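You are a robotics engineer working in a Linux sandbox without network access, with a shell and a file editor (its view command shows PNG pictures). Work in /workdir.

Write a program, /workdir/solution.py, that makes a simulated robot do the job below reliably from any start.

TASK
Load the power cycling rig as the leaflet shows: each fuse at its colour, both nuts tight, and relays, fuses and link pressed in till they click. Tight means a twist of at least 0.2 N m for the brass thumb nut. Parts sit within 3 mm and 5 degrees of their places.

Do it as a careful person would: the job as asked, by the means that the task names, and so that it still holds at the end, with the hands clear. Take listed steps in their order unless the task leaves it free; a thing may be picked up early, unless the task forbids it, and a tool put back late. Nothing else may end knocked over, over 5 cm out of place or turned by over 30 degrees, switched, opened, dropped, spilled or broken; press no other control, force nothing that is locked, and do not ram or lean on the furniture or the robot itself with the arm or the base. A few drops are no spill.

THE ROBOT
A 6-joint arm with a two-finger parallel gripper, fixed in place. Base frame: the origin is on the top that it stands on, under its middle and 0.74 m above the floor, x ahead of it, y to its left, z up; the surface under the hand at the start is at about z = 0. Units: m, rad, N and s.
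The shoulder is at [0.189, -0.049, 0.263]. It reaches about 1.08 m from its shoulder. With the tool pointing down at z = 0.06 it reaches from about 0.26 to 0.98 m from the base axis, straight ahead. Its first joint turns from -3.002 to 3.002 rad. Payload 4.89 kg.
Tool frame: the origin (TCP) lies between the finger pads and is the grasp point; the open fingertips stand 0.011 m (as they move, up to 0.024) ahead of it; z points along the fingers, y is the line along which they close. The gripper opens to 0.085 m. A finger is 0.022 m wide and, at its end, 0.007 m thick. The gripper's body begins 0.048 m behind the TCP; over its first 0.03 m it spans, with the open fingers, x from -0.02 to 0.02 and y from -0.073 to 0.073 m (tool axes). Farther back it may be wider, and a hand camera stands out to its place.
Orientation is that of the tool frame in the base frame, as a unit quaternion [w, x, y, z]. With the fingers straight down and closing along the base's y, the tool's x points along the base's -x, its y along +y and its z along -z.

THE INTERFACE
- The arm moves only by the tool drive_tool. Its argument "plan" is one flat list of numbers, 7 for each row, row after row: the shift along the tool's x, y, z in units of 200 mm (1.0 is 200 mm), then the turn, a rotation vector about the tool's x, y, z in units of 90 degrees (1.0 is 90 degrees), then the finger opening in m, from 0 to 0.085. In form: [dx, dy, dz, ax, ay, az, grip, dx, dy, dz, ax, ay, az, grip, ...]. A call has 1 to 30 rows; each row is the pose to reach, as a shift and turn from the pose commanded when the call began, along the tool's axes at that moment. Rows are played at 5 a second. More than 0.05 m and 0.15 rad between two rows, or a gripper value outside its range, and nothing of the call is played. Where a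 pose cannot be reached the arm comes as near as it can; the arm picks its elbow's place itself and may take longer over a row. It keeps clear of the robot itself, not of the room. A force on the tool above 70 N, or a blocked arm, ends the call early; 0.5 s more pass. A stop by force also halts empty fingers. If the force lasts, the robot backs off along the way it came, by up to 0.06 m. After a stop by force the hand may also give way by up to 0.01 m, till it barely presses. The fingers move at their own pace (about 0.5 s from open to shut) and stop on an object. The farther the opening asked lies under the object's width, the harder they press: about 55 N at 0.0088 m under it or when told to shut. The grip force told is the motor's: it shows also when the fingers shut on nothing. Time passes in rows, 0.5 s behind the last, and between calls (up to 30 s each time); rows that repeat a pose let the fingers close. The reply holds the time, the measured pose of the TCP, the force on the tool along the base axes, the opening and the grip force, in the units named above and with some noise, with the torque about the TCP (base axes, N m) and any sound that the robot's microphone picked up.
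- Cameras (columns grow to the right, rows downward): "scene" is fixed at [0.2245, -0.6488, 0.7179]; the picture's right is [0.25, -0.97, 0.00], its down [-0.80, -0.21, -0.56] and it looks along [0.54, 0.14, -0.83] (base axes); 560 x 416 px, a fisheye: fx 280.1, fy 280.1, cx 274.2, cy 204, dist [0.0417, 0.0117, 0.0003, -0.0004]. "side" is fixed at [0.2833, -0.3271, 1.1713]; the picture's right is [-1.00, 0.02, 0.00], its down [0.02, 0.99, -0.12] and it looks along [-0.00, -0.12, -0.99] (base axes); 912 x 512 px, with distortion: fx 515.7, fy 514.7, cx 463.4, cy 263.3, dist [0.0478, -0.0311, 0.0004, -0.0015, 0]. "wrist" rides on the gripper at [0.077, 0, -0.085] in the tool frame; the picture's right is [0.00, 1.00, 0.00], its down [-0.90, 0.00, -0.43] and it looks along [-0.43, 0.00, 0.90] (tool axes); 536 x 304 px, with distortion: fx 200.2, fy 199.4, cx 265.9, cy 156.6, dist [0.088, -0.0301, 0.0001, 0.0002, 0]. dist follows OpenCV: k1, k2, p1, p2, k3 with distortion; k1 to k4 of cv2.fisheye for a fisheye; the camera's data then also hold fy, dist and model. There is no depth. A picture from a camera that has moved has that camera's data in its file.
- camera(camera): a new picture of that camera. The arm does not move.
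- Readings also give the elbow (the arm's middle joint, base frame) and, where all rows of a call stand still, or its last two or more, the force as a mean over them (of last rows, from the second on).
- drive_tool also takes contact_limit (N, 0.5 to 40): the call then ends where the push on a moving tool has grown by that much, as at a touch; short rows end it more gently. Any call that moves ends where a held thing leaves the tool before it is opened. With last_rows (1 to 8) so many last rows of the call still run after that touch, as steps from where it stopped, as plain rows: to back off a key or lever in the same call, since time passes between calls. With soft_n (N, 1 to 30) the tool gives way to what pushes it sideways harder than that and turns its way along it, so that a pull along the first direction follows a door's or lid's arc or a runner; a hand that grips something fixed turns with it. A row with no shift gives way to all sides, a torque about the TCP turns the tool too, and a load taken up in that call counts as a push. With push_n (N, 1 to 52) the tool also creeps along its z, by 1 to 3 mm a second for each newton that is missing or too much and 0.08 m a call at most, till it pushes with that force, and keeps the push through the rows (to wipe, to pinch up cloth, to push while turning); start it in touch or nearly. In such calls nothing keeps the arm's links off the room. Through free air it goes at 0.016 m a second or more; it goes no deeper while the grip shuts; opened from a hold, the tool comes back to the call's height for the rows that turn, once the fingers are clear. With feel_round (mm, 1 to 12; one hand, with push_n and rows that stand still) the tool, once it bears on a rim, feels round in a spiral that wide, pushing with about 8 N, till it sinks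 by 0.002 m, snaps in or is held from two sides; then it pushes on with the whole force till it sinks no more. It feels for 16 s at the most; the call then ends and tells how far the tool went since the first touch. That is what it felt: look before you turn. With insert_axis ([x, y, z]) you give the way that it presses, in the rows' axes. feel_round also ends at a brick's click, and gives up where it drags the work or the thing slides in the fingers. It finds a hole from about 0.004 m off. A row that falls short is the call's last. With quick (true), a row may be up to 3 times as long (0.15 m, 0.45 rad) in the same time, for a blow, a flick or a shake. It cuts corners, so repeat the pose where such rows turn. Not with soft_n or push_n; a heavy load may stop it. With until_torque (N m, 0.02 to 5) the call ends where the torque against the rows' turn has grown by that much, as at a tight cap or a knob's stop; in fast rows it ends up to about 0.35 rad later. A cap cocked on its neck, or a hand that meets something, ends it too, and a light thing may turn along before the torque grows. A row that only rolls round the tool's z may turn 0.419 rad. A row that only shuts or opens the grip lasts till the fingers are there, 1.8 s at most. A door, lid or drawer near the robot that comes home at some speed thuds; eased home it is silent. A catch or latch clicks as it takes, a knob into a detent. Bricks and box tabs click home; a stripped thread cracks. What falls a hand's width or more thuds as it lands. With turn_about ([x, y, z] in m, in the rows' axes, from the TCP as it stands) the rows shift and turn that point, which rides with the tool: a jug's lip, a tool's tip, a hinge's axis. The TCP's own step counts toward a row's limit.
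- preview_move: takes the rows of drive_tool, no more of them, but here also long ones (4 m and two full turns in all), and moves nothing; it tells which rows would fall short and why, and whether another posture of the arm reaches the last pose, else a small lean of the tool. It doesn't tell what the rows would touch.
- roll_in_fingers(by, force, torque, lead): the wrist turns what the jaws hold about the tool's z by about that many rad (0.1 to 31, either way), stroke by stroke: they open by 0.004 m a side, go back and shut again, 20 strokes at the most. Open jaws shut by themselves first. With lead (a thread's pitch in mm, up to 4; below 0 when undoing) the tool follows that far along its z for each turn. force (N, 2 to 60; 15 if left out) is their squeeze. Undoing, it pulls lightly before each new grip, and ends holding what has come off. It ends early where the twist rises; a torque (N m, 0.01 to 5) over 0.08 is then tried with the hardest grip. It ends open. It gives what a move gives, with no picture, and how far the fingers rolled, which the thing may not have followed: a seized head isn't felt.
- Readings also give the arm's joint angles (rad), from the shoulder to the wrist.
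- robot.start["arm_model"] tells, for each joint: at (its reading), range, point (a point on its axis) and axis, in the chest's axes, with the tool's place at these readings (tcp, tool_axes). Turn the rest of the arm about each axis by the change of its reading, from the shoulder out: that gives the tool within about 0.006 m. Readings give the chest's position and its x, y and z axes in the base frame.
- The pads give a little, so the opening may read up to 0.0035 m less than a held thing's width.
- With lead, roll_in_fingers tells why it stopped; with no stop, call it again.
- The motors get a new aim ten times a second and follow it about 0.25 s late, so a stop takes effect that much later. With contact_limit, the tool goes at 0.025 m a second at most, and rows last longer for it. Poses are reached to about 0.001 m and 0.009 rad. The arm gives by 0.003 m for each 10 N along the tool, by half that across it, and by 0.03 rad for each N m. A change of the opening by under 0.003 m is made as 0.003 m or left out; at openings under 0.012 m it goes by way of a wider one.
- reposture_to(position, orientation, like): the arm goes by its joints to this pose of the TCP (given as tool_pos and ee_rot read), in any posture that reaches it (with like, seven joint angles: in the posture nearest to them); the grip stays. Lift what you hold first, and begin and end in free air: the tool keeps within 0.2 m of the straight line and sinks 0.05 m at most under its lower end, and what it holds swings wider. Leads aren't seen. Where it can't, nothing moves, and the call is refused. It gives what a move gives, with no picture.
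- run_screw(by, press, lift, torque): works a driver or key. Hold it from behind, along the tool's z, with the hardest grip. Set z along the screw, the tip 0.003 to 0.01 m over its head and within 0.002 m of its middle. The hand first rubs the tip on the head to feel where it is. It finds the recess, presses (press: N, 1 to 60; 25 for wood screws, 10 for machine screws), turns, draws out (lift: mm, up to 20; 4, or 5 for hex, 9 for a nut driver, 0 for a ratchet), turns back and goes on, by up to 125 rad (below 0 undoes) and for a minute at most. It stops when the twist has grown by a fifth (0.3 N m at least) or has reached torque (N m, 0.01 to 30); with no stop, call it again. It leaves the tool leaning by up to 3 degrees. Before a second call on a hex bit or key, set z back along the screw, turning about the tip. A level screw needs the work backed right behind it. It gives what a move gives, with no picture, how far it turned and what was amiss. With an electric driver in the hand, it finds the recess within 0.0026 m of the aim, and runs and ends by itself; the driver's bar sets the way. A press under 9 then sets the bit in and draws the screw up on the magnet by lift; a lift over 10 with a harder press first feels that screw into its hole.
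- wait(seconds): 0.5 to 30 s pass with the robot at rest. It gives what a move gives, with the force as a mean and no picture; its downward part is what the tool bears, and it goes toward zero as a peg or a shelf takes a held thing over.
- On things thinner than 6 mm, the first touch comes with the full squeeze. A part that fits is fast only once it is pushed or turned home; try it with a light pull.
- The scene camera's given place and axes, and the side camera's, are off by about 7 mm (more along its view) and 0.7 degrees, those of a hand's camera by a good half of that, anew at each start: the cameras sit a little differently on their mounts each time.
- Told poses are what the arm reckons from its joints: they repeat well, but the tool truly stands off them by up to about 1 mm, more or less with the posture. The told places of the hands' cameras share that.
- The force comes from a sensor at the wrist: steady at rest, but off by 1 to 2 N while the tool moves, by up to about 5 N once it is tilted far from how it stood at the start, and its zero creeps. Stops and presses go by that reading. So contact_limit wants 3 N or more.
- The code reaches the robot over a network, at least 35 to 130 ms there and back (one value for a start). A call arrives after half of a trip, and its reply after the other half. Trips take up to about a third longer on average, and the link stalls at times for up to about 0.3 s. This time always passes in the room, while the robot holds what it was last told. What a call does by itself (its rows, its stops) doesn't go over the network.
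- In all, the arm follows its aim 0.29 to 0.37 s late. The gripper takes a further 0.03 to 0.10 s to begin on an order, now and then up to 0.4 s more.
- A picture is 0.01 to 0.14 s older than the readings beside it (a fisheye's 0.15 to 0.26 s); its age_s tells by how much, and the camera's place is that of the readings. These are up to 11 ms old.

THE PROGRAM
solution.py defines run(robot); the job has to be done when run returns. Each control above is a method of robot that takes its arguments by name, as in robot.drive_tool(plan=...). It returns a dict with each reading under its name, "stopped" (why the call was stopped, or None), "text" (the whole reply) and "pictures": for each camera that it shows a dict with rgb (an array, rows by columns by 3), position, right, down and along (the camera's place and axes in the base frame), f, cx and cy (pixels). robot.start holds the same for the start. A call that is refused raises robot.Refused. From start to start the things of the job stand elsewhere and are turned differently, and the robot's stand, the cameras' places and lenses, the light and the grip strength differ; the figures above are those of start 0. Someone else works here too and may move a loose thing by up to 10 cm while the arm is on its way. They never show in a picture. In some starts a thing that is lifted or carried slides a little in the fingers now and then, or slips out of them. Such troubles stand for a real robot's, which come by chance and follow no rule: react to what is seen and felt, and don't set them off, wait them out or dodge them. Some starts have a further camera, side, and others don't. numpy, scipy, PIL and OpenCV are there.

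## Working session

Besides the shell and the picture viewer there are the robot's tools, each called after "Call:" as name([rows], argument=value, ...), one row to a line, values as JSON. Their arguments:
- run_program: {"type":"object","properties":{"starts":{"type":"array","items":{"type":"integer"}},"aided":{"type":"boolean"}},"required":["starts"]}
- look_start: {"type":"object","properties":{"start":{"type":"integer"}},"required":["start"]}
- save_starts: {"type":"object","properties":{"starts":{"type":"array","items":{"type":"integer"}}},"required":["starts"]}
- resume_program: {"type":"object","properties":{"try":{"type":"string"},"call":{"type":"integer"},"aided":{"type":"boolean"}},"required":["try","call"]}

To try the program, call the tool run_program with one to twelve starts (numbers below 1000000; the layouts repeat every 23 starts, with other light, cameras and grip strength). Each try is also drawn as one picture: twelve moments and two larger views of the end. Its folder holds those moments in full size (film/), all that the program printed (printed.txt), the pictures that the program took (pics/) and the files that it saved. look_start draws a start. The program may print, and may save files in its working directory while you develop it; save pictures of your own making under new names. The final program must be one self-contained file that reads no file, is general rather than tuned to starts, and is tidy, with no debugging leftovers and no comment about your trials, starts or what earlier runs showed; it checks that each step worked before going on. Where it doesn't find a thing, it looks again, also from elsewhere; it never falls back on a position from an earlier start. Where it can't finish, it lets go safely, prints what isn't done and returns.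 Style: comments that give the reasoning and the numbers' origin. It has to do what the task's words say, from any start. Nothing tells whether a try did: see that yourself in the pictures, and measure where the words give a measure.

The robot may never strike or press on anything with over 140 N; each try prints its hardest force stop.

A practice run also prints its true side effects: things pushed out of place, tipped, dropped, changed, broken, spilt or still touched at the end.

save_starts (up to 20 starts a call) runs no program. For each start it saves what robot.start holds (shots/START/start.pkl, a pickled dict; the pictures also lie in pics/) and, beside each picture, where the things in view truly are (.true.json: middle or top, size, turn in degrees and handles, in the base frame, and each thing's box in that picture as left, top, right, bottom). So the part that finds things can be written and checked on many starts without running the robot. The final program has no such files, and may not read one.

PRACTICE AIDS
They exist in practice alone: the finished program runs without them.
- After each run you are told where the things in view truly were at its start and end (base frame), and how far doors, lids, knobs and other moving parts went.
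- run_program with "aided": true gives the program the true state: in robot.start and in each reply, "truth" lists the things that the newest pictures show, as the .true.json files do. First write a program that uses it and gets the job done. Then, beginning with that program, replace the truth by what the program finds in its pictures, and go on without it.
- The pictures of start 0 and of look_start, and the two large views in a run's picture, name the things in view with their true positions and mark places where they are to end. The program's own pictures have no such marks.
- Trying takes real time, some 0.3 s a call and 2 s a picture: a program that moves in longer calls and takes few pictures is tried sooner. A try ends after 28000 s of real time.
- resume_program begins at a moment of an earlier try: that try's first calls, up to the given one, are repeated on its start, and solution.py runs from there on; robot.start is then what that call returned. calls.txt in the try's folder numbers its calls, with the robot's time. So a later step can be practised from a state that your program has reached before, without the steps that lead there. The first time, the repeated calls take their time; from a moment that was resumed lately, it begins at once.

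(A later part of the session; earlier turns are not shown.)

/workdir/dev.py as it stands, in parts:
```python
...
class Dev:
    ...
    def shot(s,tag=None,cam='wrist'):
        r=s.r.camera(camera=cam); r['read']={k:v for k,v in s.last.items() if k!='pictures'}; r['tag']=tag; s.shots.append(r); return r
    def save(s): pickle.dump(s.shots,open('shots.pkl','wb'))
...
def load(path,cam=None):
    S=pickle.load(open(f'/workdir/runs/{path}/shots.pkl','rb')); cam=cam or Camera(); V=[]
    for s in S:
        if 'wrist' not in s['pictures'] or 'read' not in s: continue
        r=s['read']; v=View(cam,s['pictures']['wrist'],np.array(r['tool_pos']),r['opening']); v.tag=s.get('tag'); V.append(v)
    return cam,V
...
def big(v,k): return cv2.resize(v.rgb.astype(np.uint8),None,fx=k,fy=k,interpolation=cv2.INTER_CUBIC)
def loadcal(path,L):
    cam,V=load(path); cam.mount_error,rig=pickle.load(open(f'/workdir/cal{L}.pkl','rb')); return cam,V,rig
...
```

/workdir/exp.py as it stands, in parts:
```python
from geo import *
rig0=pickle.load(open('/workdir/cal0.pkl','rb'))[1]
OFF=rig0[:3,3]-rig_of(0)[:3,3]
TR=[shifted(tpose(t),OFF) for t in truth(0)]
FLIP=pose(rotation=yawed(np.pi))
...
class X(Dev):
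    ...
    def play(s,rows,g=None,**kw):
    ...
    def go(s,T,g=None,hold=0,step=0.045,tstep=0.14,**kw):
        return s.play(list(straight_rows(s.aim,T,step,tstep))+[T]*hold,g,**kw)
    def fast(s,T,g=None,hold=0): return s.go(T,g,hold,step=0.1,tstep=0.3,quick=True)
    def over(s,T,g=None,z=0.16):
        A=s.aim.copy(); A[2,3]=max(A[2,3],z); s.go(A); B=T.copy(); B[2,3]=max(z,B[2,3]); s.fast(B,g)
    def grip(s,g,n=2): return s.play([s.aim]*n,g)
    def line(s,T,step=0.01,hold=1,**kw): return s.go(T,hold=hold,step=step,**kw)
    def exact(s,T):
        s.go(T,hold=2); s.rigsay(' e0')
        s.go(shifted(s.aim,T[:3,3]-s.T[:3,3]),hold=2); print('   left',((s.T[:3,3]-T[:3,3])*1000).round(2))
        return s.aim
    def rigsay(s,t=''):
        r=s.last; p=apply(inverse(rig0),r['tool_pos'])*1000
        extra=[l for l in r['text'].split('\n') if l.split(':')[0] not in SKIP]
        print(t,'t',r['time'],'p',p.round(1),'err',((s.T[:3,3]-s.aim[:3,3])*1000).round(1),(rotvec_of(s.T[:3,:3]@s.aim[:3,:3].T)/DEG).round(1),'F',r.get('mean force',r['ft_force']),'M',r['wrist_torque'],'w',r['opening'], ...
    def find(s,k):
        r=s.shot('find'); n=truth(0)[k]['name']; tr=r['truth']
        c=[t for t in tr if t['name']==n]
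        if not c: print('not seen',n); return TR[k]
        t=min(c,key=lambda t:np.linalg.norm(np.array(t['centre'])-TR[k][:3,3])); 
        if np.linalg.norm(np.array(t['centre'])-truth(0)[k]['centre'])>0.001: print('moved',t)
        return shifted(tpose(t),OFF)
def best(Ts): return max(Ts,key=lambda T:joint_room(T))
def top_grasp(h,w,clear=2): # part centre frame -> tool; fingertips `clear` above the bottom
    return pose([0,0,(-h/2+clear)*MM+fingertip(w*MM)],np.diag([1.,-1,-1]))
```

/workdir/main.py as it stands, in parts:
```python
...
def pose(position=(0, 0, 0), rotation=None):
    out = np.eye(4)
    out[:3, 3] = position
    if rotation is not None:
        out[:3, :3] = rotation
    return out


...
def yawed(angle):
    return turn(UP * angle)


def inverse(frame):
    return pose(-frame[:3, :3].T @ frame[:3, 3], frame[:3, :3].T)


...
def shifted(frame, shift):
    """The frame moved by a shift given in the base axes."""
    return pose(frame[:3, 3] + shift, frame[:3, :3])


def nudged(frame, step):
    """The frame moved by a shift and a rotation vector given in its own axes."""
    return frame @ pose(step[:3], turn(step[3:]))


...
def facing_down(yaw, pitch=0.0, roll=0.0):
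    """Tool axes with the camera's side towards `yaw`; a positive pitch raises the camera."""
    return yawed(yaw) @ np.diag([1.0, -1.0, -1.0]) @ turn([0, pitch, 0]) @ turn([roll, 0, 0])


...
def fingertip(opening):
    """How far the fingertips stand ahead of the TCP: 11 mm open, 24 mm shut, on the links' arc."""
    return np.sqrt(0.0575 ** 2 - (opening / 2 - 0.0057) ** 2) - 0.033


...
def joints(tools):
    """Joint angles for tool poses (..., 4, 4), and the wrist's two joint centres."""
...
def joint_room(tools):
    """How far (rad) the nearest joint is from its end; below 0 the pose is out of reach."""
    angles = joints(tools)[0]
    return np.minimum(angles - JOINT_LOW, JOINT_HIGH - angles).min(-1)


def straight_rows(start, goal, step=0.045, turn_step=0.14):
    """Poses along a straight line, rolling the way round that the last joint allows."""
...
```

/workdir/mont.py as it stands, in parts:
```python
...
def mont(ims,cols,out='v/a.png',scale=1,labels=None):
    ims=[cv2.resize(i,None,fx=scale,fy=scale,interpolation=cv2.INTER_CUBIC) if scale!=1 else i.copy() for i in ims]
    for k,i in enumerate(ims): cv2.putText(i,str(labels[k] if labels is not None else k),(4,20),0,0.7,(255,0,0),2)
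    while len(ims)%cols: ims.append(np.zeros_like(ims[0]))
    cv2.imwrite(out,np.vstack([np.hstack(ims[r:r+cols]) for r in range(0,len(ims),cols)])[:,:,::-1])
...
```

```bash
cd /workdir && cat > solution.py <<'E'
import sys
sys.path.insert(0,'/workdir')
from exp import *
def run(robot):
    a=X(robot)
    T=a.T; T[2,3]=0.36; a.go(T)
    a.fast(pose([0.35,-0.6,0.3],facing_down(np.pi)))
    def sink_to(T,limit,n=3):
        for k in range(n):
            a.line(T,0.005,hold=0,contact_limit=limit); a.rigsay(' down')
            if not a.last['stopped']: break
    for n,(k,ch,h,z) in enumerate([(2,0,14,35.6),(6,3,14,35.6),(1,0,22,49.6),(3,3,22,49.6)]):
        G=top_grasp(h,26,2.5); P=TR[k]
        T=best([P@G,P@FLIP@G]); a.over(T,0.045,z=0.12); P=a.find(k); T=best([P@G,P@FLIP@G])
        a.go(shifted(T,[0,0,0.03])); a.line(T,0.01,contact_limit=15); a.rigsay('at'); a.grip(0.0); a.rigsay('gripped')
        a.line(shifted(T,[0,0,0.03]),0.02)
        Q=rig0@pose([-0.046,CHANNELS[ch],(z+h/2)*MM],yawed(90*DEG))
        T=best([Q@G,Q@FLIP@G]); a.over(T); d=(58-z)*MM; A=a.exact(shifted(T,[0,0,d])); a.shot('above')
        sink_to(shifted(A,[0,0,-d-0.003]),8)
        a.grip(0.034); a.line(shifted(a.aim,[0,0,0.04]),0.02)
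    G=top_grasp(10,18,1)@pose(); P=TR[8]
    T=best([P@G,P@FLIP@G]); a.over(T,0.04); a.go(shifted(T,[0,0,0.03])); a.exact(T); a.grip(0.0); a.rigsay('bar')
    a.line(shifted(T,[0,0,0.03]),0.02); a.shot('bar')
    Q=rig0@pose([-0.046,0,0.0766],yawed(90*DEG)); T=min([Q@G,Q@FLIP@G],key=lambda t:np.linalg.norm(t[:3,:3]-T[:3,:3]))
    a.go(shifted(a.aim,[0,0,0.08])); a.go(shifted(T,[0,0,0.04])); A=a.exact(shifted(T,[0,0,0.025])); a.shot('barabove')
    sink_to(shifted(A,[0,0,-0.028]),8)
    a.grip(0.03); a.line(shifted(a.aim,[0,0,0.04]),0.02); a.shot('barplaced')
    for n,(x,y,s) in enumerate([(168,-55.5,-1),(184.5,68,1)]):
        G=top_grasp(11,26,1.5); P=rig0@pose([x*MM,y*MM,0.0135],yawed(180*DEG))
        T=P@G; a.over(T,0.045); a.shot('nut'); a.go(shifted(T,[0,0,0.03])); a.exact(T); a.grip(0.0); a.rigsay('nut')
        a.line(shifted(T,[0,0,0.03]),0.02)
        T=rig0@pose([-0.046,s*0.126,0.0871],yawed(180*DEG))@G
        a.over(T); A=a.exact(shifted(T,[0,0,0.016])); a.shot('nutabove')
        sink_to(shifted(A,[0,0,-0.018]),5,1); a.play([a.aim]*3); a.rigsay('rest')
        if n==0:
            for k in range(6):
                a.last=robot.roll_in_fingers(by=12.0,force=15,torque=0.3,lead=1.0); a.aim=a.T; a.g=a.last['opening']; a.rigsay('roll'); a.shot('rolled')
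            a.line(shifted(a.aim,[0,0,0.04]),0.02); a.shot('nutplaced')
    a.save()
E
```

```text
(no output)
```

Call:
run_program(starts=[0], aided=true)

```text
start 0: the program ran to its end; ended at 364 s after 130 calls; force stops 0; side effects: pc nut2 is still touched; picture: runs/010_start0/film.png
truly, at the start (base frame, m): test module middle [0.255, -0.777, 0.015], turned -100.0 degrees; heat sink middle [0.269, -0.682, 0.019], turned 45.0 degrees; test module middle [0.317, -0.624, 0.015], turned 83.0 degrees; heat sink middle [0.308, -0.762, 0.019], turned 80.0 degrees; test module middle [0.451, -0.59, 0.013], turned 46.0 degrees; heat sink middle [0.45, -0.727, 0.017], turned 171.0 degrees; test module middle [0.365, -0.757, 0.015], turned 109.0 degrees; heat sink middle [0.444, -0.642, 0.018], turned -174.0 degrees; clamp bar middle [0.364, -0.44, 0.021], turned 90.0 degrees; plug-in relay middle [0.295, -0.276, 0.016], turned -165.0 degrees; orange fuse middle [0.38, -0.107, 0.013], turned 176.0 degrees; plug-in relay middle [0.267, -0.187, 0.016], turned -45.0 degrees; yellow fuse middle [0.429, -0.245, 0.013], turned -54.0 degrees; plug-in relay middle [0.278, -0.147, 0.016], turned -82.0 degrees; red fuse middle [0.367, -0.05, 0.01], turned -161.0 degrees; plug-in relay middle [0.316, -0.08, 0.016], turned -141.0 degrees
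truly, at the end (base frame, m): test module middle [0.255, -0.777, 0.015], turned -100.0 degrees; heat sink middle [0.197, -0.523, 0.061], turned 89.0 degrees; test module middle [0.197, -0.523, 0.043], turned 89.0 degrees; heat sink middle [0.199, -0.355, 0.061], turned 89.0 degrees; test module middle [0.451, -0.59, 0.012], turned 46.0 degrees; heat sink middle [0.451, -0.727, 0.016], turned 173.0 degrees; test module middle [0.198, -0.355, 0.043], turned 90.0 degrees; heat sink middle [0.446, -0.642, 0.018], turned -177.0 degrees; clamp bar middle [0.198, -0.439, 0.082], turned 89.0 degrees; plug-in relay middle [0.295, -0.276, 0.016], turned -165.0 degrees; orange fuse middle [0.38, -0.107, 0.013], turned 176.0 degrees; plug-in relay middle [0.267, -0.187, 0.016], turned -45.0 degrees; yellow fuse middle [0.429, -0.245, 0.013], turned -54.0 degrees; plug-in relay middle [0.278, -0.147, 0.016], turned -82.0 degrees; red fuse middle [0.367, -0.049, 0.008], turned -161.0 degrees; plug-in relay middle [0.316, -0.08, 0.016], turned -141.0 degrees
'stopped in row 1: CONTACT']
 e0 t 120.4 p [168.3 -55.5  33.9] err [ 0.3 -0.   0.4] [-0.2  0.  -0.2] F [0.04, -0.09, 0.05] M [-0.04, 0.01, 0.02] w 0.0452 0.1 []
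   left [ 0.34 -0.02 -0.43]
nut t 123.1 p [168.2 -55.5  33. ] err [ 0.6 -0.  -0.2] [-0.2  0.  -0.2] F [-0.05, 0.06, 0.41] M [0.01, 0.0, 0.01] w 0.0261 54.5 []
 e0 t 128.6 p [ -46.  -125.9  123.1] err [ 0.   0.1 -0. ] [-0.2  0.  -0.2] F [-0.19, -0.08, -0.57] M [-0.07, -0.04, 0.01] w 0.0261 54.7 []
   left [0.   0.1  0.07]
 down t 131.8 p [ -45.7 -126.1  112.5] err [ 0.3 -0.   0. ] [-0.1  0.  -0.2] F [-0.3, -0.8, -0.5] M [0.02, -0.05, 0.03] w 0.0261 54.9 ['stopped in row 4: CONTACT']
rest t 133.2 p [ -45.7 -126.1  112.5] err [ 0.3 -0.   0. ] [-0.1  0.  -0.2] F [-0.52, -0.48, -0.52] M [-0.01, -0.04, 0.02] w 0.0261 54.8 []
roll t 174.1 p [ -46.5 -126.2  110.1] err [0. 0. 0.] [0. 0. 0.] F [0.02, 0.1, -0.29] M [-0.06, 0.01, 0.01] w 0.0382 0.1 ['fingers rolled: 12.008', 'strokes: 5']
roll t 225.0 p [ -46.3 -125.9  108.3] err [0. 0. 0.] [0. 0. 0.] F [-0.09, 0.39, -0.26] M [-0.05, -0.01, 0.02] w 0.0382 0.0 ['fingers rolled: 12.008', 'strokes: 6']
roll t 276.5 p [ -46.1 -126.2  106.3] err [0. 0. 0.] [0. 0. 0.] F [0.02, 0.04, -0.18] M [-0.03, 0.02, 0.01] w 0.0382 0.0 ['fingers rolled: 12.008', 'strokes: 6']
roll t 316.7 p [ -47.2 -125.5  105.4] err [0. 0. 0.] [0. 0. 0.] F [-0.12, -0.01, -0.32] M [-0.06, -0.02, 0.0] w 0.0382 0.0 ['fingers rolled: 7.767', 'strokes: 5']
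roll t 329.9 p [ -47.2 -125.2  105.4] err [0. 0. 0.] [0. 0. 0.] F [-0.09, 0.08, -0.07] M [-0.02, 0.01, 0.02] w 0.0374 0.1 ['fingers rolled: 0.14', 'strokes: 2']
roll t 342.3 p [ -47.3 -125.5  105.1] err [0. 0. 0.] [0. 0. 0.] F [-0.02, -0.18, 0.14] M [-0.01, -0.04, 0.02] w 0.0371 0.0 ['fingers rolled: 0.105', 'strokes: 2']
 e0 t 351.2 p [184.9  67.1  32.8] err [ 0.4 -0.9 -0.7] [-0.1 -0.1 -0.1] F [0.17, -0.08, 0.02] M [-0.01, 0.03, 0.0] w 0.0452 0.0 []
   left [ 0.04 -0.11  0.57]
nut t 354.1 p [184.5  67.6  34.2] err [ 0.5 -1.3 -0.1] [-0.1 -0.1 -0.1] F [0.1, 0.08, 0.3] M [0.0, 0.02, 0.03] w 0.0261 55.0 []
 e0 t 359.6 p [-45.8 126.1 122.3] err [ 0.2  0.1 -0.8] [-0.2  0.  -0.2] F [-0.3, -0.33, -0.52] M [-0.05, -0.06, 0.0] w 0.0261 54.7 []
   left [ 0.29  0.2  -0.03]
 down t 362.3 p [-45.5 126.  120.4] err [0.7 0.1 0. ] [-0.2  0.  -0.2] F [0.2, -0.2, 3.1] M [-0.02, -0.04, -0.01] w 0.0261 54.4 ['stopped in row 3: CONTACT']
rest t 363.7 p [-45.4 126.  120.7] err [0.8 0.1 0.3] [-0.2  0.  -0.2] F [-0.03, -0.1, 1.77] M [-0.03, -0.02, 0.0] w 0.0261 54.9 []
```

```bash
cd /workdir && cut -c1-420 runs/010_start0/printed.txt
```

```text
at t 9.5 p [  73.2 -184.2   33.9] err [-0.  -0.3 -0.6] [-0.2 -0.2  0. ] F [-0.1, -0.1, 0.2] M [0.02, -0.04, 0.01] w 0.0452 0.0 []
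gripped t 10.9 p [  73.1 -184.3   34.2] err [-0.1 -0.4 -0.3] [-0.2 -0.2  0. ] F [-0.32, -0.19, 0.68] M [0.05, -0.1, 0.0] w 0.0261 54.5 []
 e0 t 16.4 p [-45.6 -84.1  84.4] err [ 0.4 -0.1 -0.1] [ 0.1 -0.1 -0.1] F [0.1, -0.56, -0.71] M [0.03, -0.02, 0.01] w 0.0261 55.2 []
   left [ 0.37 -0.1  -0.03]
 down t 19.9 p [-46.1 -84.5  61.9] err [ 0.2 -0.6  2.6] [-0.  -0.2 -0.3] F [0.5, 0.0, 4.8] M [-0.02, 0.0, 0.02] w 0.0261 55.3 []
at t 30.5 p [ 122.  -317.4   34.9] err [ 0.7 -0.5  0.4] [-0.1 -0.2  0.1] F [0.0, -0.4, 0.3] M [0.06, -0.01, 0.02] w 0.0449 0.1 []
gripped t 31.9 p [ 122.1 -317.4   35. ] err [ 0.8 -0.5  0.5] [-0.1 -0.2  0.1] F [0.01, -0.28, 0.54] M [0.0, -0.04, 0.0] w 0.0261 54.8 []
 e0 t 38.1 p [-45.7  83.9  85. ] err [ 0.3 -0.1  0.5] [-0.1  0.1  0.1] F [-0.09, -0.65, -0.55] M [0.01, -0.05, 0.01] w 0.0261 54.3 []
   left [ 0.22  0.1  -0.93]
 down t 41.7 p [-45.8  83.5  62.5] err [ 0.5 -0.6  0. ] [-0.1  0.1  0.1] F [0.1, -0.7, 0.2] M [-0.02, 0.02, 0.01] w 0.0261 55.3 ['stopped in row 6: CONTACT']
 down t 42.8 p [-45.8  83.5  62.5] err [ 0.5 -0.6  0. ] [-0.1  0.1  0.1] F [0.0, -0.4, 0.7] M [-0.03, 0.02, 0.01] w 0.0261 54.2 ['stopped in row 1: CONTACT']
 down t 44.0 p [-45.8  83.5  62.5] err [ 0.5 -0.6  0. ] [0.  0.2 0. ] F [-0.1, -0.6, -0.4] M [0.01, -0.04, -0.03] w 0.0261 54.5 ['stopped in row 1: CONTACT']
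at t 52.7 p [  25.3 -242.2   34.3] err [ 0.1 -0.3 -0.2] [-0.1  0.1  0. ] F [-0.2, 0.0, 0.2] M [0.0, -0.05, 0.01] w 0.0449 0.0 []
gripped t 54.5 p [  25.3 -242.2   34.4] err [ 0.1 -0.3 -0.1] [-0.   0.1  0. ] F [-0.12, 0.13, 0.14] M [-0.03, -0.04, 0.0] w 0.0261 54.9 []
 e0 t 60.1 p [-45.8 -84.4  84.1] err [ 0.2 -0.4 -0.4] [-0.1  0.1  0. ] F [-0.15, -0.32, -0.64] M [-0.06, -0.09, 0.02] w 0.0261 54.5 []
   left [ 0.17 -0.5  -0.23]
 down t 63.3 p [-45.8 -84.1  75.7] err [ 0.3 -0.5  0. ] [-0.2  0.1  0. ] F [-0.3, 0.8, 0.5] M [-0.04, -0.04, 0.01] w 0.0261 54.4 ['stopped in row 3: CONTACT']
 down t 64.3 p [-45.8 -84.1  75.7] err [ 0.3 -0.5  2.1] [-0.2  0.1  0. ] F [-0.6, 2.2, 4.5] M [-0.11, -0.07, 0.0] w 0.0261 55.0 []
at t 73.4 p [  64.5 -322.3   34.7] err [ 0.2 -0.4  0.2] [ 0.1 -0.2  0. ] F [-0.3, -0.1, 0.6] M [0.01, -0.04, 0.01] w 0.0456 0.0 []
gripped t 74.7 p [  64.5 -322.3   35. ] err [ 0.2 -0.4  0.5] [ 0.1 -0.1  0. ] F [-0.23, -0.06, 0.82] M [-0.02, -0.05, 0.02] w 0.0261 54.6 []
 e0 t 82.5 p [-45.6  83.3  84.5] err [ 0.4 -0.7 -0. ] [ 0.1 -0.1  0. ] F [-0.16, -0.13, -0.57] M [0.01, -0.08, 0.02] w 0.0261 54.4 []
   left [-0.08  0.1  -0.03]
 down t 85.3 p [-45.9  83.8  79.7] err [ 0.5 -0.9  0. ] [ 0.2 -0.   0. ] F [0.1, -0.3, 1.6] M [-0.01, -0.01, 0.0] w 0.0261 54.7 ['stopped in row 3: CONTACT']
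 down t 86.5 p [-45.9  83.9  79.7] err [ 0.5 -0.8  0. ] [ 0.2 -0.   0. ] F [0.1, -0.1, 1.6] M [0.01, 0.0, 0.0] w 0.0261 54.8 ['stopped in row 2: CONTACT']
 down t 87.7 p [-45.9  83.9  79.7] err [ 0.5 -0.8  0. ] [ 0.2 -0.   0. ] F [-0.1, 0.3, 0.8] M [-0.01, -0.02, 0.0] w 0.0261 54.6 ['stopped in row 2: CONTACT']
 e0 t 97.2 p [119.7   0.1  41.6] err [-0.3  0.   0.2] [ 0.1 -0.1  0. ] F [-0.11, -0.19, 0.41] M [0.01, -0.06, -0.01] w 0.0406 0.0 []
   left [0.7  0.14 0.2 ]
bar t 99.9 p [120.7   0.2  41.6] err [0.4 0.2 0.4] [ 0.1 -0.1  0. ] F [-0.53, 0.2, 0.89] M [-0.17, -0.03, -0.02] w 0.0179 54.6 []
 e0 t 105.5 p [-45.9  -0.4 122.1] err [ 0.1 -0.4  0.1] [ 0.2 -0.   0. ] F [-0.1, -0.11, -0.77] M [-0.01, -0.03, 0.02] w 0.0179 54.9 []
   left [ 0.1 -0.5  0.2]
 down t 109.2 p [-46.   -0.4  97. ] err [ 0.1 -0.8  0. ] [ 0.2 -0.   0. ] F [0.3, 0.0, 1.1] M [0.01, 0.05, 0.01] w 0.0179 54.3 ['stopped in row 6: CONTACT']
 down t 110.5 p [-46.   -0.4  97. ] err [ 0.1 -0.8  0. ] [ 0.2 -0.   0. ] F [-0.1, -0.4, 1.2] M [0.03, -0.01, 0.02] w 0.0179 55.2 ['stopped in row 1: CONTACT']
 down t 111.7 p [-46.   -0.5  97. ] err [ 0.1 -0.9  0. ] [ 0.2 -0.   0. ] F [0.2, 0.1, 1.2] M [-0.01, 0.02, 0.01] w 0.0179 54.5 ['stopped in row 1: CONTACT']
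 e0 t 120.4 p [168.3 -55.5  33.9] err [ 0.3 -0.   0.4] [-0.2  0.  -0.2] F [0.04, -0.09, 0.05] M [-0.04, 0.01, 0.02] w 0.0452 0.1 []
   left [ 0.34 -0.02 -0.43]
nut t 123.1 p [168.2 -55.5  33. ] err [ 0.6 -0.  -0.2] [-0.2  0.  -0.2] F [-0.05, 0.06, 0.41] M [0.01, 0.0, 0.01] w 0.0261 54.5 []
 e0 t 128.6 p [ -46.  -125.9  123.1] err [ 0.   0.1 -0. ] [-0.2  0.  -0.2] F [-0.19, -0.08, -0.57] M [-0.07, -0.04, 0.01] w 0.0261 54.7 []
   left [0.   0.1  0.07]
 down t 131.8 p [ -45.7 -126.1  112.5] err [ 0.3 -0.   0. ] [-0.1  0.  -0.2] F [-0.3, -0.8, -0.5] M [0.02, -0.05, 0.03] w 0.0261 54.9 ['stopped in row 4: CONTACT']
rest t 133.2 p [ -45.7 -126.1  112.5] err [ 0.3 -0.   0. ] [-0.1  0.  -0.2] F [-0.52, -0.48, -0.52] M [-0.01, -0.04, 0.02] w 0.0261 54.8 []
roll t 174.1 p [ -46.5 -126.2  110.1] err [0. 0. 0.] [0. 0. 0.] F [0.02, 0.1, -0.29] M [-0.06, 0.01, 0.01] w 0.0382 0.1 ['fingers rolled: 12.008', 'strokes: 5']
roll t 225.0 p [ -46.3 -125.9  108.3] err [0. 0. 0.] [0. 0. 0.] F [-0.09, 0.39, -0.26] M [-0.05, -0.01, 0.02] w 0.0382 0.0 ['fingers rolled: 12.008', 'strokes: 6']
roll t 276.5 p [ -46.1 -126.2  106.3] err [0. 0. 0.] [0. 0. 0.] F [0.02, 0.04, -0.18] M [-0.03, 0.02, 0.01] w 0.0382 0.0 ['fingers rolled: 12.008', 'strokes: 6']
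roll t 316.7 p [ -47.2 -125.5  105.4] err [0. 0. 0.] [0. 0. 0.] F [-0.12, -0.01, -0.32] M [-0.06, -0.02, 0.0] w 0.0382 0.0 ['fingers rolled: 7.767', 'strokes: 5']
roll t 329.9 p [ -47.2 -125.2  105.4] err [0. 0. 0.] [0. 0. 0.] F [-0.09, 0.08, -0.07] M [-0.02, 0.01, 0.02] w 0.0374 0.1 ['fingers rolled: 0.14', 'strokes: 2']
roll t 342.3 p [ -47.3 -125.5  105.1] err [0. 0. 0.] [0. 0. 0.] F [-0.02, -0.18, 0.14] M [-0.01, -0.04, 0.02] w 0.0371 0.0 ['fingers rolled: 0.105', 'strokes: 2']
 e0 t 351.2 p [184.9  67.1  32.8] err [ 0.4 -0.9 -0.7] [-0.1 -0.1 -0.1] F [0.17, -0.08, 0.02] M [-0.01, 0.03, 0.0] w 0.0452 0.0 []
   left [ 0.04 -0.11  0.57]
nut t 354.1 p [184.5  67.6  34.2] err [ 0.5 -1.3 -0.1] [-0.1 -0.1 -0.1] F [0.1, 0.08, 0.3] M [0.0, 0.02, 0.03] w 0.0261 55.0 []
 e0 t 359.6 p [-45.8 126.1 122.3] err [ 0.2  0.1 -0.8] [-0.2  0.  -0.2] F [-0.3, -0.33, -0.52] M [-0.05, -0.06, 0.0] w 0.0261 54.7 []
   left [ 0.29  0.2  -0.03]
 down t 362.3 p [-45.5 126.  120.4] err [0.7 0.1 0. ] [-0.2  0.  -0.2] F [0.2, -0.2, 3.1] M [-0.02, -0.04, -0.01] w 0.0261 54.4 ['stopped in row 3: CONTACT']
rest t 363.7 p [-45.4 126.  120.7] err [0.8 0.1 0.3] [-0.2  0.  -0.2] F [-0.03, -0.1, 1.77] M [-0.03, -0.02, 0.0] w 0.0261 54.9 []
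```

```bash
cd /workdir && python3 - <<'E'
from geo import *
cam,V,rig=loadcal('010_start0',0)
print([v.tag for v in V])
S=pickle.load(open('runs/010_start0/shots.pkl','rb'))
print([s['read']['text'] for s in S if s['tag']=='rolled'][3])
ims=[big(v,1.2) for v in V if v.tag in('above','bar','barabove','barplaced','nutabove','nutplaced')][2:]
ims+=[big(v,1.2) for v in V if v.tag=='rolled'][3:4]
mont(ims,3)
E
```

```text
['find', 'above', 'find', 'above', 'find', 'above', 'find', 'above', 'bar', 'barabove', 'barplaced', 'nut', 'nutabove', 'rolled', 'rolled', 'rolled', 'rolled', 'rolled', 'rolled', 'nutplaced', 'nut', 'nutabove']
time: 316.7
tool_pos: [0.1973, -0.5655, 0.1051]
ee_rot: [0.008, 0.998, 0.054, -0.005]
ft_force: [-0.3, 0.3, 0.0]
mean force: [-0.12, -0.01, -0.32]
wrist_torque: [-0.06, -0.02, 0.0]
opening: 0.0382
grip_force: 0.0
joint angles: [-1.56, 0.494, 0.0, 1.918, 2.428, 1.58, 1.473]
elbow: [0.0691, -0.2009, 0.637]
chest position: [0.0, 0.0, 0.263]
chest axes: [[1.0, 0.0, 0.0], [0.0, 1.0, 0.0], [0.0, 0.0, 1.0]]
fingers rolled: 7.767
strokes: 5
stopped: the twist at the wrist rose to the torque asked for
```

View /workdir/v/a.png

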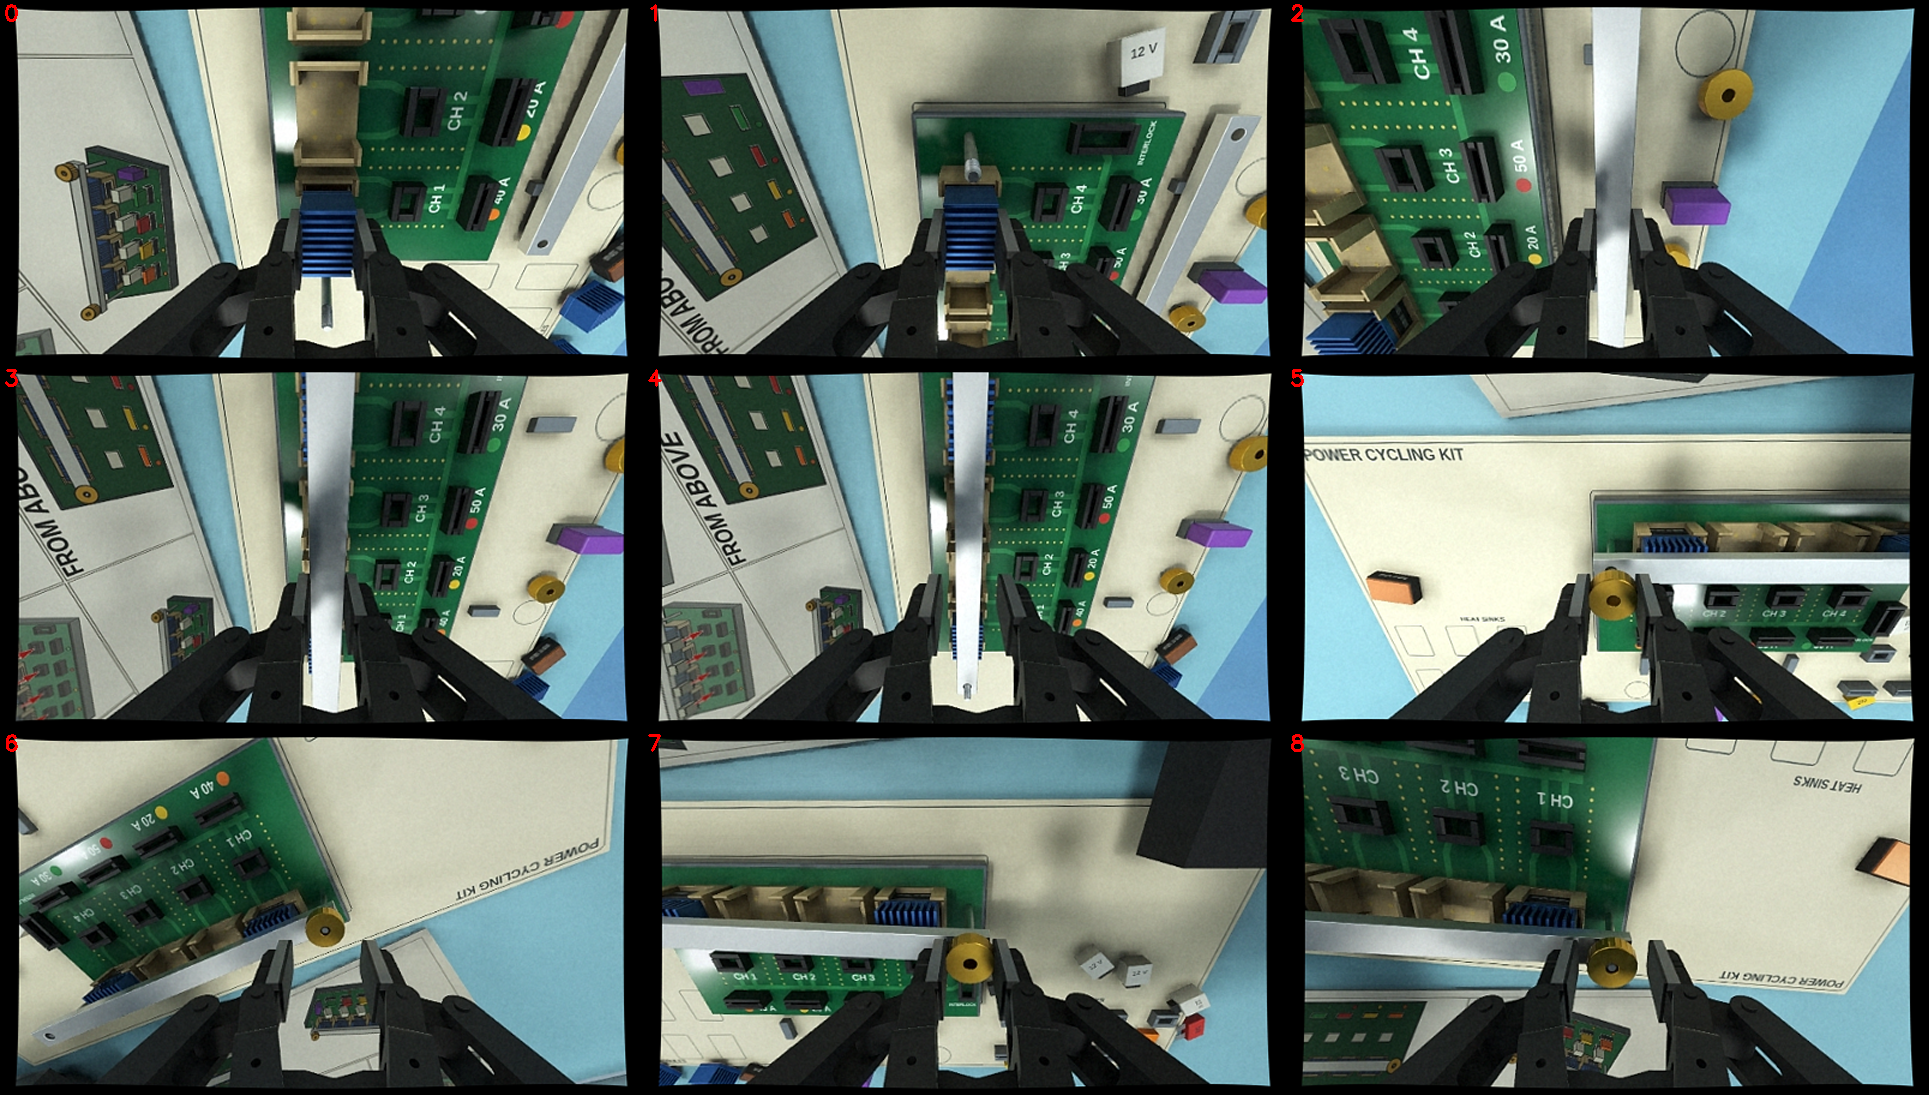

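```bash
cd /workdir
cat >> exp.py <<'E'
def lean_grasp(P,theta,cam_top_at_pick,t,zlow,w):
    s=np.sign(P[2,1]); Y=np.array([0,s,0.]); Z=UP
    z=-(np.cos(theta)*Z+np.sin(theta)*Y); x=-np.sin(theta)*Z+np.cos(theta)*Y
    A=Y*(-t/2+1.2)*MM; B=A+22*MM*x; d=zlow*MM-B[2]; mid=(A+B)/2+Z*d
    if not cam_top_at_pick: x=-x
    return pose(mid-z*fingertip(w*MM),np.column_stack([x,np.cross(z,x),z])),s
E
python3 - <<'E'
from exp import *
for k in (9,11,13,15,10,12):
  for th,top in ((45,True),(62,False)):
    fuse=k in(10,12); G,s=lean_grasp(TR[k],th*DEG,top,9 if fuse else 16,-3.5 if fuse else -7.5,29 if fuse else 23)
    Q=rig0@pose([0.05 if fuse else 0.006,0.028,0.048],yawed(-s*90*DEG))
    print(k,th,s,(G[:3,3]*1000).round(1),joint_room(TR[k]@G).round(2),joints(TR[k]@G)[0].round(2),joint_room(Q@G).round(2),joints(Q@G)[0].round(2))
E
```

```text
9 45 1.0 [ 0.  18.1 17.4] -0.14 [-1.16  1.36  2.76  4.9   1.67 -3.04] 0.65 [-1.07  0.61  1.96  2.13  2.24  2.23]
9 62 1.0 [ 0.  19.7 13.6] 0.06 [-1.2   0.85  2.8   4.14  1.62  0.09] 0.48 [-1.    0.75  1.81  1.76  2.41 -0.63]
11 45 1.0 [ 0.  18.1 17.4] 0.27 [-1.76  0.39  2.59  2.29  1.16  0.45] 0.65 [-1.07  0.61  1.96  2.13  2.24  2.23]
11 62 1.0 [ 0.  19.7 13.6] 0.15 [-1.63  0.27  2.71  2.6   1.25 -2.48] 0.48 [-1.    0.75  1.81  1.76  2.41 -0.63]
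13 45 1.0 [ 0.  18.1 17.4] -0.26 [-2.25  1.34  3.12  3.83  1.07  0.58] 0.65 [-1.07  0.61  1.96  2.13  2.24  2.23]
13 62 1.0 [ 0.  19.7 13.6] -0.25 [-1.85  0.96  3.11  3.86  1.13 -2.03] 0.48 [-1.    0.75  1.81  1.76  2.41 -0.63]
15 45 1.0 [ 0.  18.1 17.4] -0.81 [-0.62  1.96  2.84  5.57  1.76 -2.95] 0.65 [-1.07  0.61  1.96  2.13  2.24  2.23]
15 62 1.0 [ 0.  19.7 13.6] -0.45 [-0.75  1.73  3.    5.21  1.64  0.12] 0.48 [-1.    0.75  1.81  1.76  2.41 -0.63]
10 45 1.0 [ 0.  21.3 21.1] 0.28 [-0.15  0.71  2.58  3.38  2.35 -1.68] 0.68 [-1.    0.65  1.85  2.    2.21  2.31]
10 62 1.0 [ 0.  22.9 17.4] 0.22 [-0.35  0.54  2.64  3.33  2.04  1.26] 0.53 [-0.93  0.79  1.68  1.63  2.36 -0.57]
12 45 1.0 [ 0.  21.3 21.1] 0.47 [-1.36  0.55  2.39  2.55  0.87  1.01] 0.68 [-1.    0.65  1.85  2.    2.21  2.31]
12 62 1.0 [ 0.  22.9 17.4] 0.45 [-1.21  0.47  2.41  2.74  1.1  -1.87] 0.53 [-0.93  0.79  1.68  1.63  2.36 -0.57]
```

```bash
cd /workdir && cat > solution.py <<'E'
import sys
sys.path.insert(0,'/workdir')
from exp import *
def run(robot):
    a=X(robot)
    T=a.T; T[2,3]=0.36; a.go(T)
    home=pose([0.40,-0.35,0.2],facing_down(np.pi)); a.fast(home)
    def push(A,depths):
        for d in depths:
            a.go(shifted(A,[0,0,-d*MM]),hold=2,step=0.002); a.rigsay('  d%g'%d)
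            if a.last['mean force'][2]>48: break
    for k,th,top,ch,ex,ey in ((11,45,True,0,0,0),(9,62,False,1,0.8,0.8),(10,45,True,0,0,0),(12,62,False,1,0.7,0.7),(None,0,0,0,0,0)):
        fuse=k in(10,12)
        if k is None:
            P=rig0@pose([0.173,0,0.026]); G=top_grasp(32,32,10); G=best([P@G,P@FLIP@G]); G=inverse(P)@G@pose(rotation=yawed(np.pi/2)); w=0.05; x,y,yaw,ztop=0.030,0.124,0,39.6
        else:
            P=TR[k]; G,s=lean_grasp(P,th*DEG,top,9 if fuse else 16,-3.5 if fuse else -7.5,29 if fuse else 23); w=0.04 if fuse else 0.034
            x,y,yaw,ztop=(0.05 if fuse else 0.006),CHANNELS[ch],-s*90*DEG,43.6 if fuse else 39.6
        T=P@G; U=shifted(T,[0,0,0.1]); print(k,'room',joint_room(straight_rows(a.aim,U)).min())
        a.fast(U,w)
        if k: P=a.find(k); T=P@G
        a.go(nudged(T,[0,0,-0.03,0,0,0]),hold=2); a.shot('pre'); a.line(T,0.01,contact_limit=12); a.rigsay('at'); a.grip(0.0); a.rigsay('gripped')
        a.line(shifted(T,[0,0,0.03]),0.02,hold=2); a.shot('held'); a.go(shifted(T,[0,0,0.13]))
        Q=rig0@pose([x+ex*MM,y+ey*MM,(ztop+16)*MM],yawed(yaw)); T=Q@G; U=shifted(T,[0,0,0.08]); print(k,'room',joint_room(straight_rows(a.aim,U)).min())
        a.go(U); a.go(shifted(T,[0,0,0.004]),hold=2); a.rigsay('above'); a.shot('above')
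        push(T,(0,2,4,5,6,7,8,9,10,12,14,16,18,20,22) if not fuse else (0,2,4,6,8,9,10,11,12,13,14,16,18,20,22,24,26))
        a.shot('pushed'); a.go(shifted(a.aim,[0,0,a.T[2,3]-a.aim[2,3]]),hold=2); a.rigsay('eased')
        a.grip(w); a.line(nudged(a.aim,[0,0,-0.03,0,0,0]),0.01,hold=2); a.shot('left'); print([t for t in a.shots[-1]['truth'] if t['centre'][2]>0.04])
        a.go(shifted(a.aim,[0,0,0.08])); a.fast(home)
    a.save()
E
```

```text
(no output)
```

Call:
run_program(starts=[0], aided=true)

```text
start 0: the program ran to its end; ended at 238 s after 173 calls; force stops 0; side effects: none; picture: runs/011_start0/film.png
truly, at the start (base frame, m): test module middle [0.255, -0.777, 0.015], turned -100.0 degrees; heat sink middle [0.269, -0.682, 0.019], turned 45.0 degrees; test module middle [0.317, -0.624, 0.015], turned 83.0 degrees; heat sink middle [0.308, -0.762, 0.019], turned 80.0 degrees; test module middle [0.451, -0.59, 0.013], turned 46.0 degrees; heat sink middle [0.45, -0.727, 0.017], turned 171.0 degrees; test module middle [0.365, -0.757, 0.015], turned 109.0 degrees; heat sink middle [0.444, -0.642, 0.018], turned -174.0 degrees; clamp bar middle [0.364, -0.44, 0.021], turned 90.0 degrees; plug-in relay middle [0.295, -0.276, 0.016], turned -165.0 degrees; orange fuse middle [0.38, -0.107, 0.013], turned 176.0 degrees; plug-in relay middle [0.267, -0.187, 0.016], turned -45.0 degrees; yellow fuse middle [0.429, -0.245, 0.013], turned -54.0 degrees; plug-in relay middle [0.278, -0.147, 0.016], turned -82.0 degrees; red fuse middle [0.367, -0.05, 0.01], turned -161.0 degrees; plug-in relay middle [0.316, -0.08, 0.016], turned -141.0 degrees
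truly, at the end (base frame, m): test module middle [0.255, -0.777, 0.015], turned -100.0 degrees; heat sink middle [0.269, -0.682, 0.019], turned 45.0 degrees; test module middle [0.317, -0.624, 0.015], turned 83.0 degrees; heat sink middle [0.308, -0.762, 0.019], turned 80.0 degrees; test module middle [0.451, -0.59, 0.012], turned 46.0 degrees; heat sink middle [0.45, -0.728, 0.016], turned 173.0 degrees; test module middle [0.365, -0.757, 0.015], turned 109.0 degrees; heat sink middle [0.445, -0.642, 0.018], turned -175.0 degrees; clamp bar middle [0.364, -0.44, 0.021], turned 90.0 degrees; plug-in relay middle [0.295, -0.276, 0.016], turned -165.0 degrees; orange fuse middle [0.38, -0.108, 0.013], turned 176.0 degrees; plug-in relay middle [0.251, -0.525, 0.05], turned -90.0 degrees; yellow fuse middle [0.295, -0.468, 0.05], turned -90.0 degrees; plug-in relay middle [0.279, -0.147, 0.016], turned -82.0 degrees; red fuse middle [0.367, -0.05, 0.008], turned -161.0 degrees; plug-in relay middle [0.316, -0.08, 0.016], turned -141.0 degrees
 'tilt': 1, 'foot_top_z': [0.034, 0.066]}]
None room 0.35298721257510834
at t 203.9 p [174.9   0.7  44.1] err [1.9 0.7 0.5] [-0.1 -0.2  0.2] F [0.1, 0.2, 0.4] M [-0.05, 0.01, 0.02] w 0.0495 0.0 []
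gripped t 205.2 p [173.9   0.7  44.4] err [0.9 0.7 0.8] [-0.2  0.1  0. ] F [-1.89, -0.1, 0.56] M [0.0, 0.11, -0.01] w 0.0339 54.6 []
None room 0.14766432491022075
above t 211.8 p [ 31.  124.8  76.7] err [ 1.   0.8 -0.5] [-0.1 -0.1  0.1] F [0.23, -0.15, -0.46] M [-0.04, 0.02, 0.01] w 0.0339 54.7 []
  d0 t 213.7 p [ 30.8 124.8  74. ] err [0.8 0.8 0.8] [-0.1 -0.1  0.1] F [-0.94, 2.24, 4.79] M [-0.01, -0.04, 0.02] w 0.0339 55.0 []
  d2 t 215.2 p [ 30.9 124.7  74.1] err [0.9 0.7 2.9] [ 0.2 -0.   0.2] F [-1.8, 5.2, 10.74] M [0.12, -0.12, 0.06] w 0.0339 54.8 []
  d4 t 216.8 p [ 30.9 124.6  74.1] err [0.9 0.6 4.9] [0.  0.  0.2] F [-2.22, 6.72, 16.94] M [0.15, 0.28, -0.11] w 0.0339 54.3 []
  d5 t 218.1 p [ 30.9 124.5  74.2] err [0.9 0.5 6. ] [0.  0.  0.2] F [-2.2, 7.26, 19.94] M [0.13, -0.17, 0.08] w 0.0339 54.5 []
  d6 t 219.5 p [ 30.9 124.4  74.3] err [0.9 0.4 7.1] [0.  0.  0.2] F [-2.54, 8.1, 22.8] M [0.14, 0.19, -0.04] w 0.0339 54.9 []
  d7 t 220.9 p [ 30.9 124.7  74. ] err [0.9 0.7 7.8] [-0.2 -0.2  0.1] F [-1.53, 6.39, 24.86] M [0.07, 0.28, -0.07] w 0.0339 54.7 []
  d8 t 222.2 p [ 30.9 124.5  74.1] err [0.9 0.5 8.9] [0.  0.  0.2] F [-2.58, 9.21, 29.13] M [0.15, 0.43, -0.1] w 0.0339 54.8 []
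  d9 t 223.6 p [ 30.9 124.7  73.9] err [0.9 0.7 9.7] [-0.2  0.   0. ] F [-1.8, 7.96, 30.53] M [0.08, -0.24, 0.09] w 0.0339 55.0 []
  d10 t 224.9 p [ 30.9 124.5  74. ] err [ 0.9  0.5 10.8] [-0.1 -0.1  0.2] F [-2.82, 10.42, 34.98] M [0.18, -0.36, 0.12] w 0.0339 55.4 []
  d12 t 226.5 p [ 31.  124.6  73.8] err [ 1.   0.6 12.6] [-0.2  0.   0.2] F [-2.21, 9.67, 39.87] M [0.16, 0.61, -0.14] w 0.0339 55.0 []
  d14 t 228.1 p [ 31.  124.6  73.5] err [ 1.   0.6 14.3] [-0.1  0.1  0.2] F [-3.44, 13.57, 46.55] M [0.21, -0.21, 0.11] w 0.0339 54.6 []
  d16 t 229.7 p [ 31.  124.8  73.2] err [ 1.   0.8 16. ] [-0.1  0.1  0.2] F [-3.55, 14.37, 49.68] M [0.21, 0.38, -0.13] w 0.0339 54.6 []
eased t 231.2 p [ 30.9 124.8  73.2] err [0.9 0.8 0. ] [-0.1 -0.1  0.2] F [-0.28, 1.15, 2.21] M [0.0, 0.01, 0.0] w 0.0339 54.7 []
[{'name': 'plug-in relay', 'centre': [0.251, -0.525, 0.05], 'size': [0.023, 0.016, 0.032], 'yaw': -90.0, 'tilt': 0, 'foot_top_z': [0.034, 0.066]}, {'name': 'yellow fuse', 'centre': [0.295, -0.468, 0.05], 'size': [0.029, 0.009, 0.032], 'yaw': -90.0, 'tilt': 0, 'foot_top_z': [0.034, 0.066]}]
```

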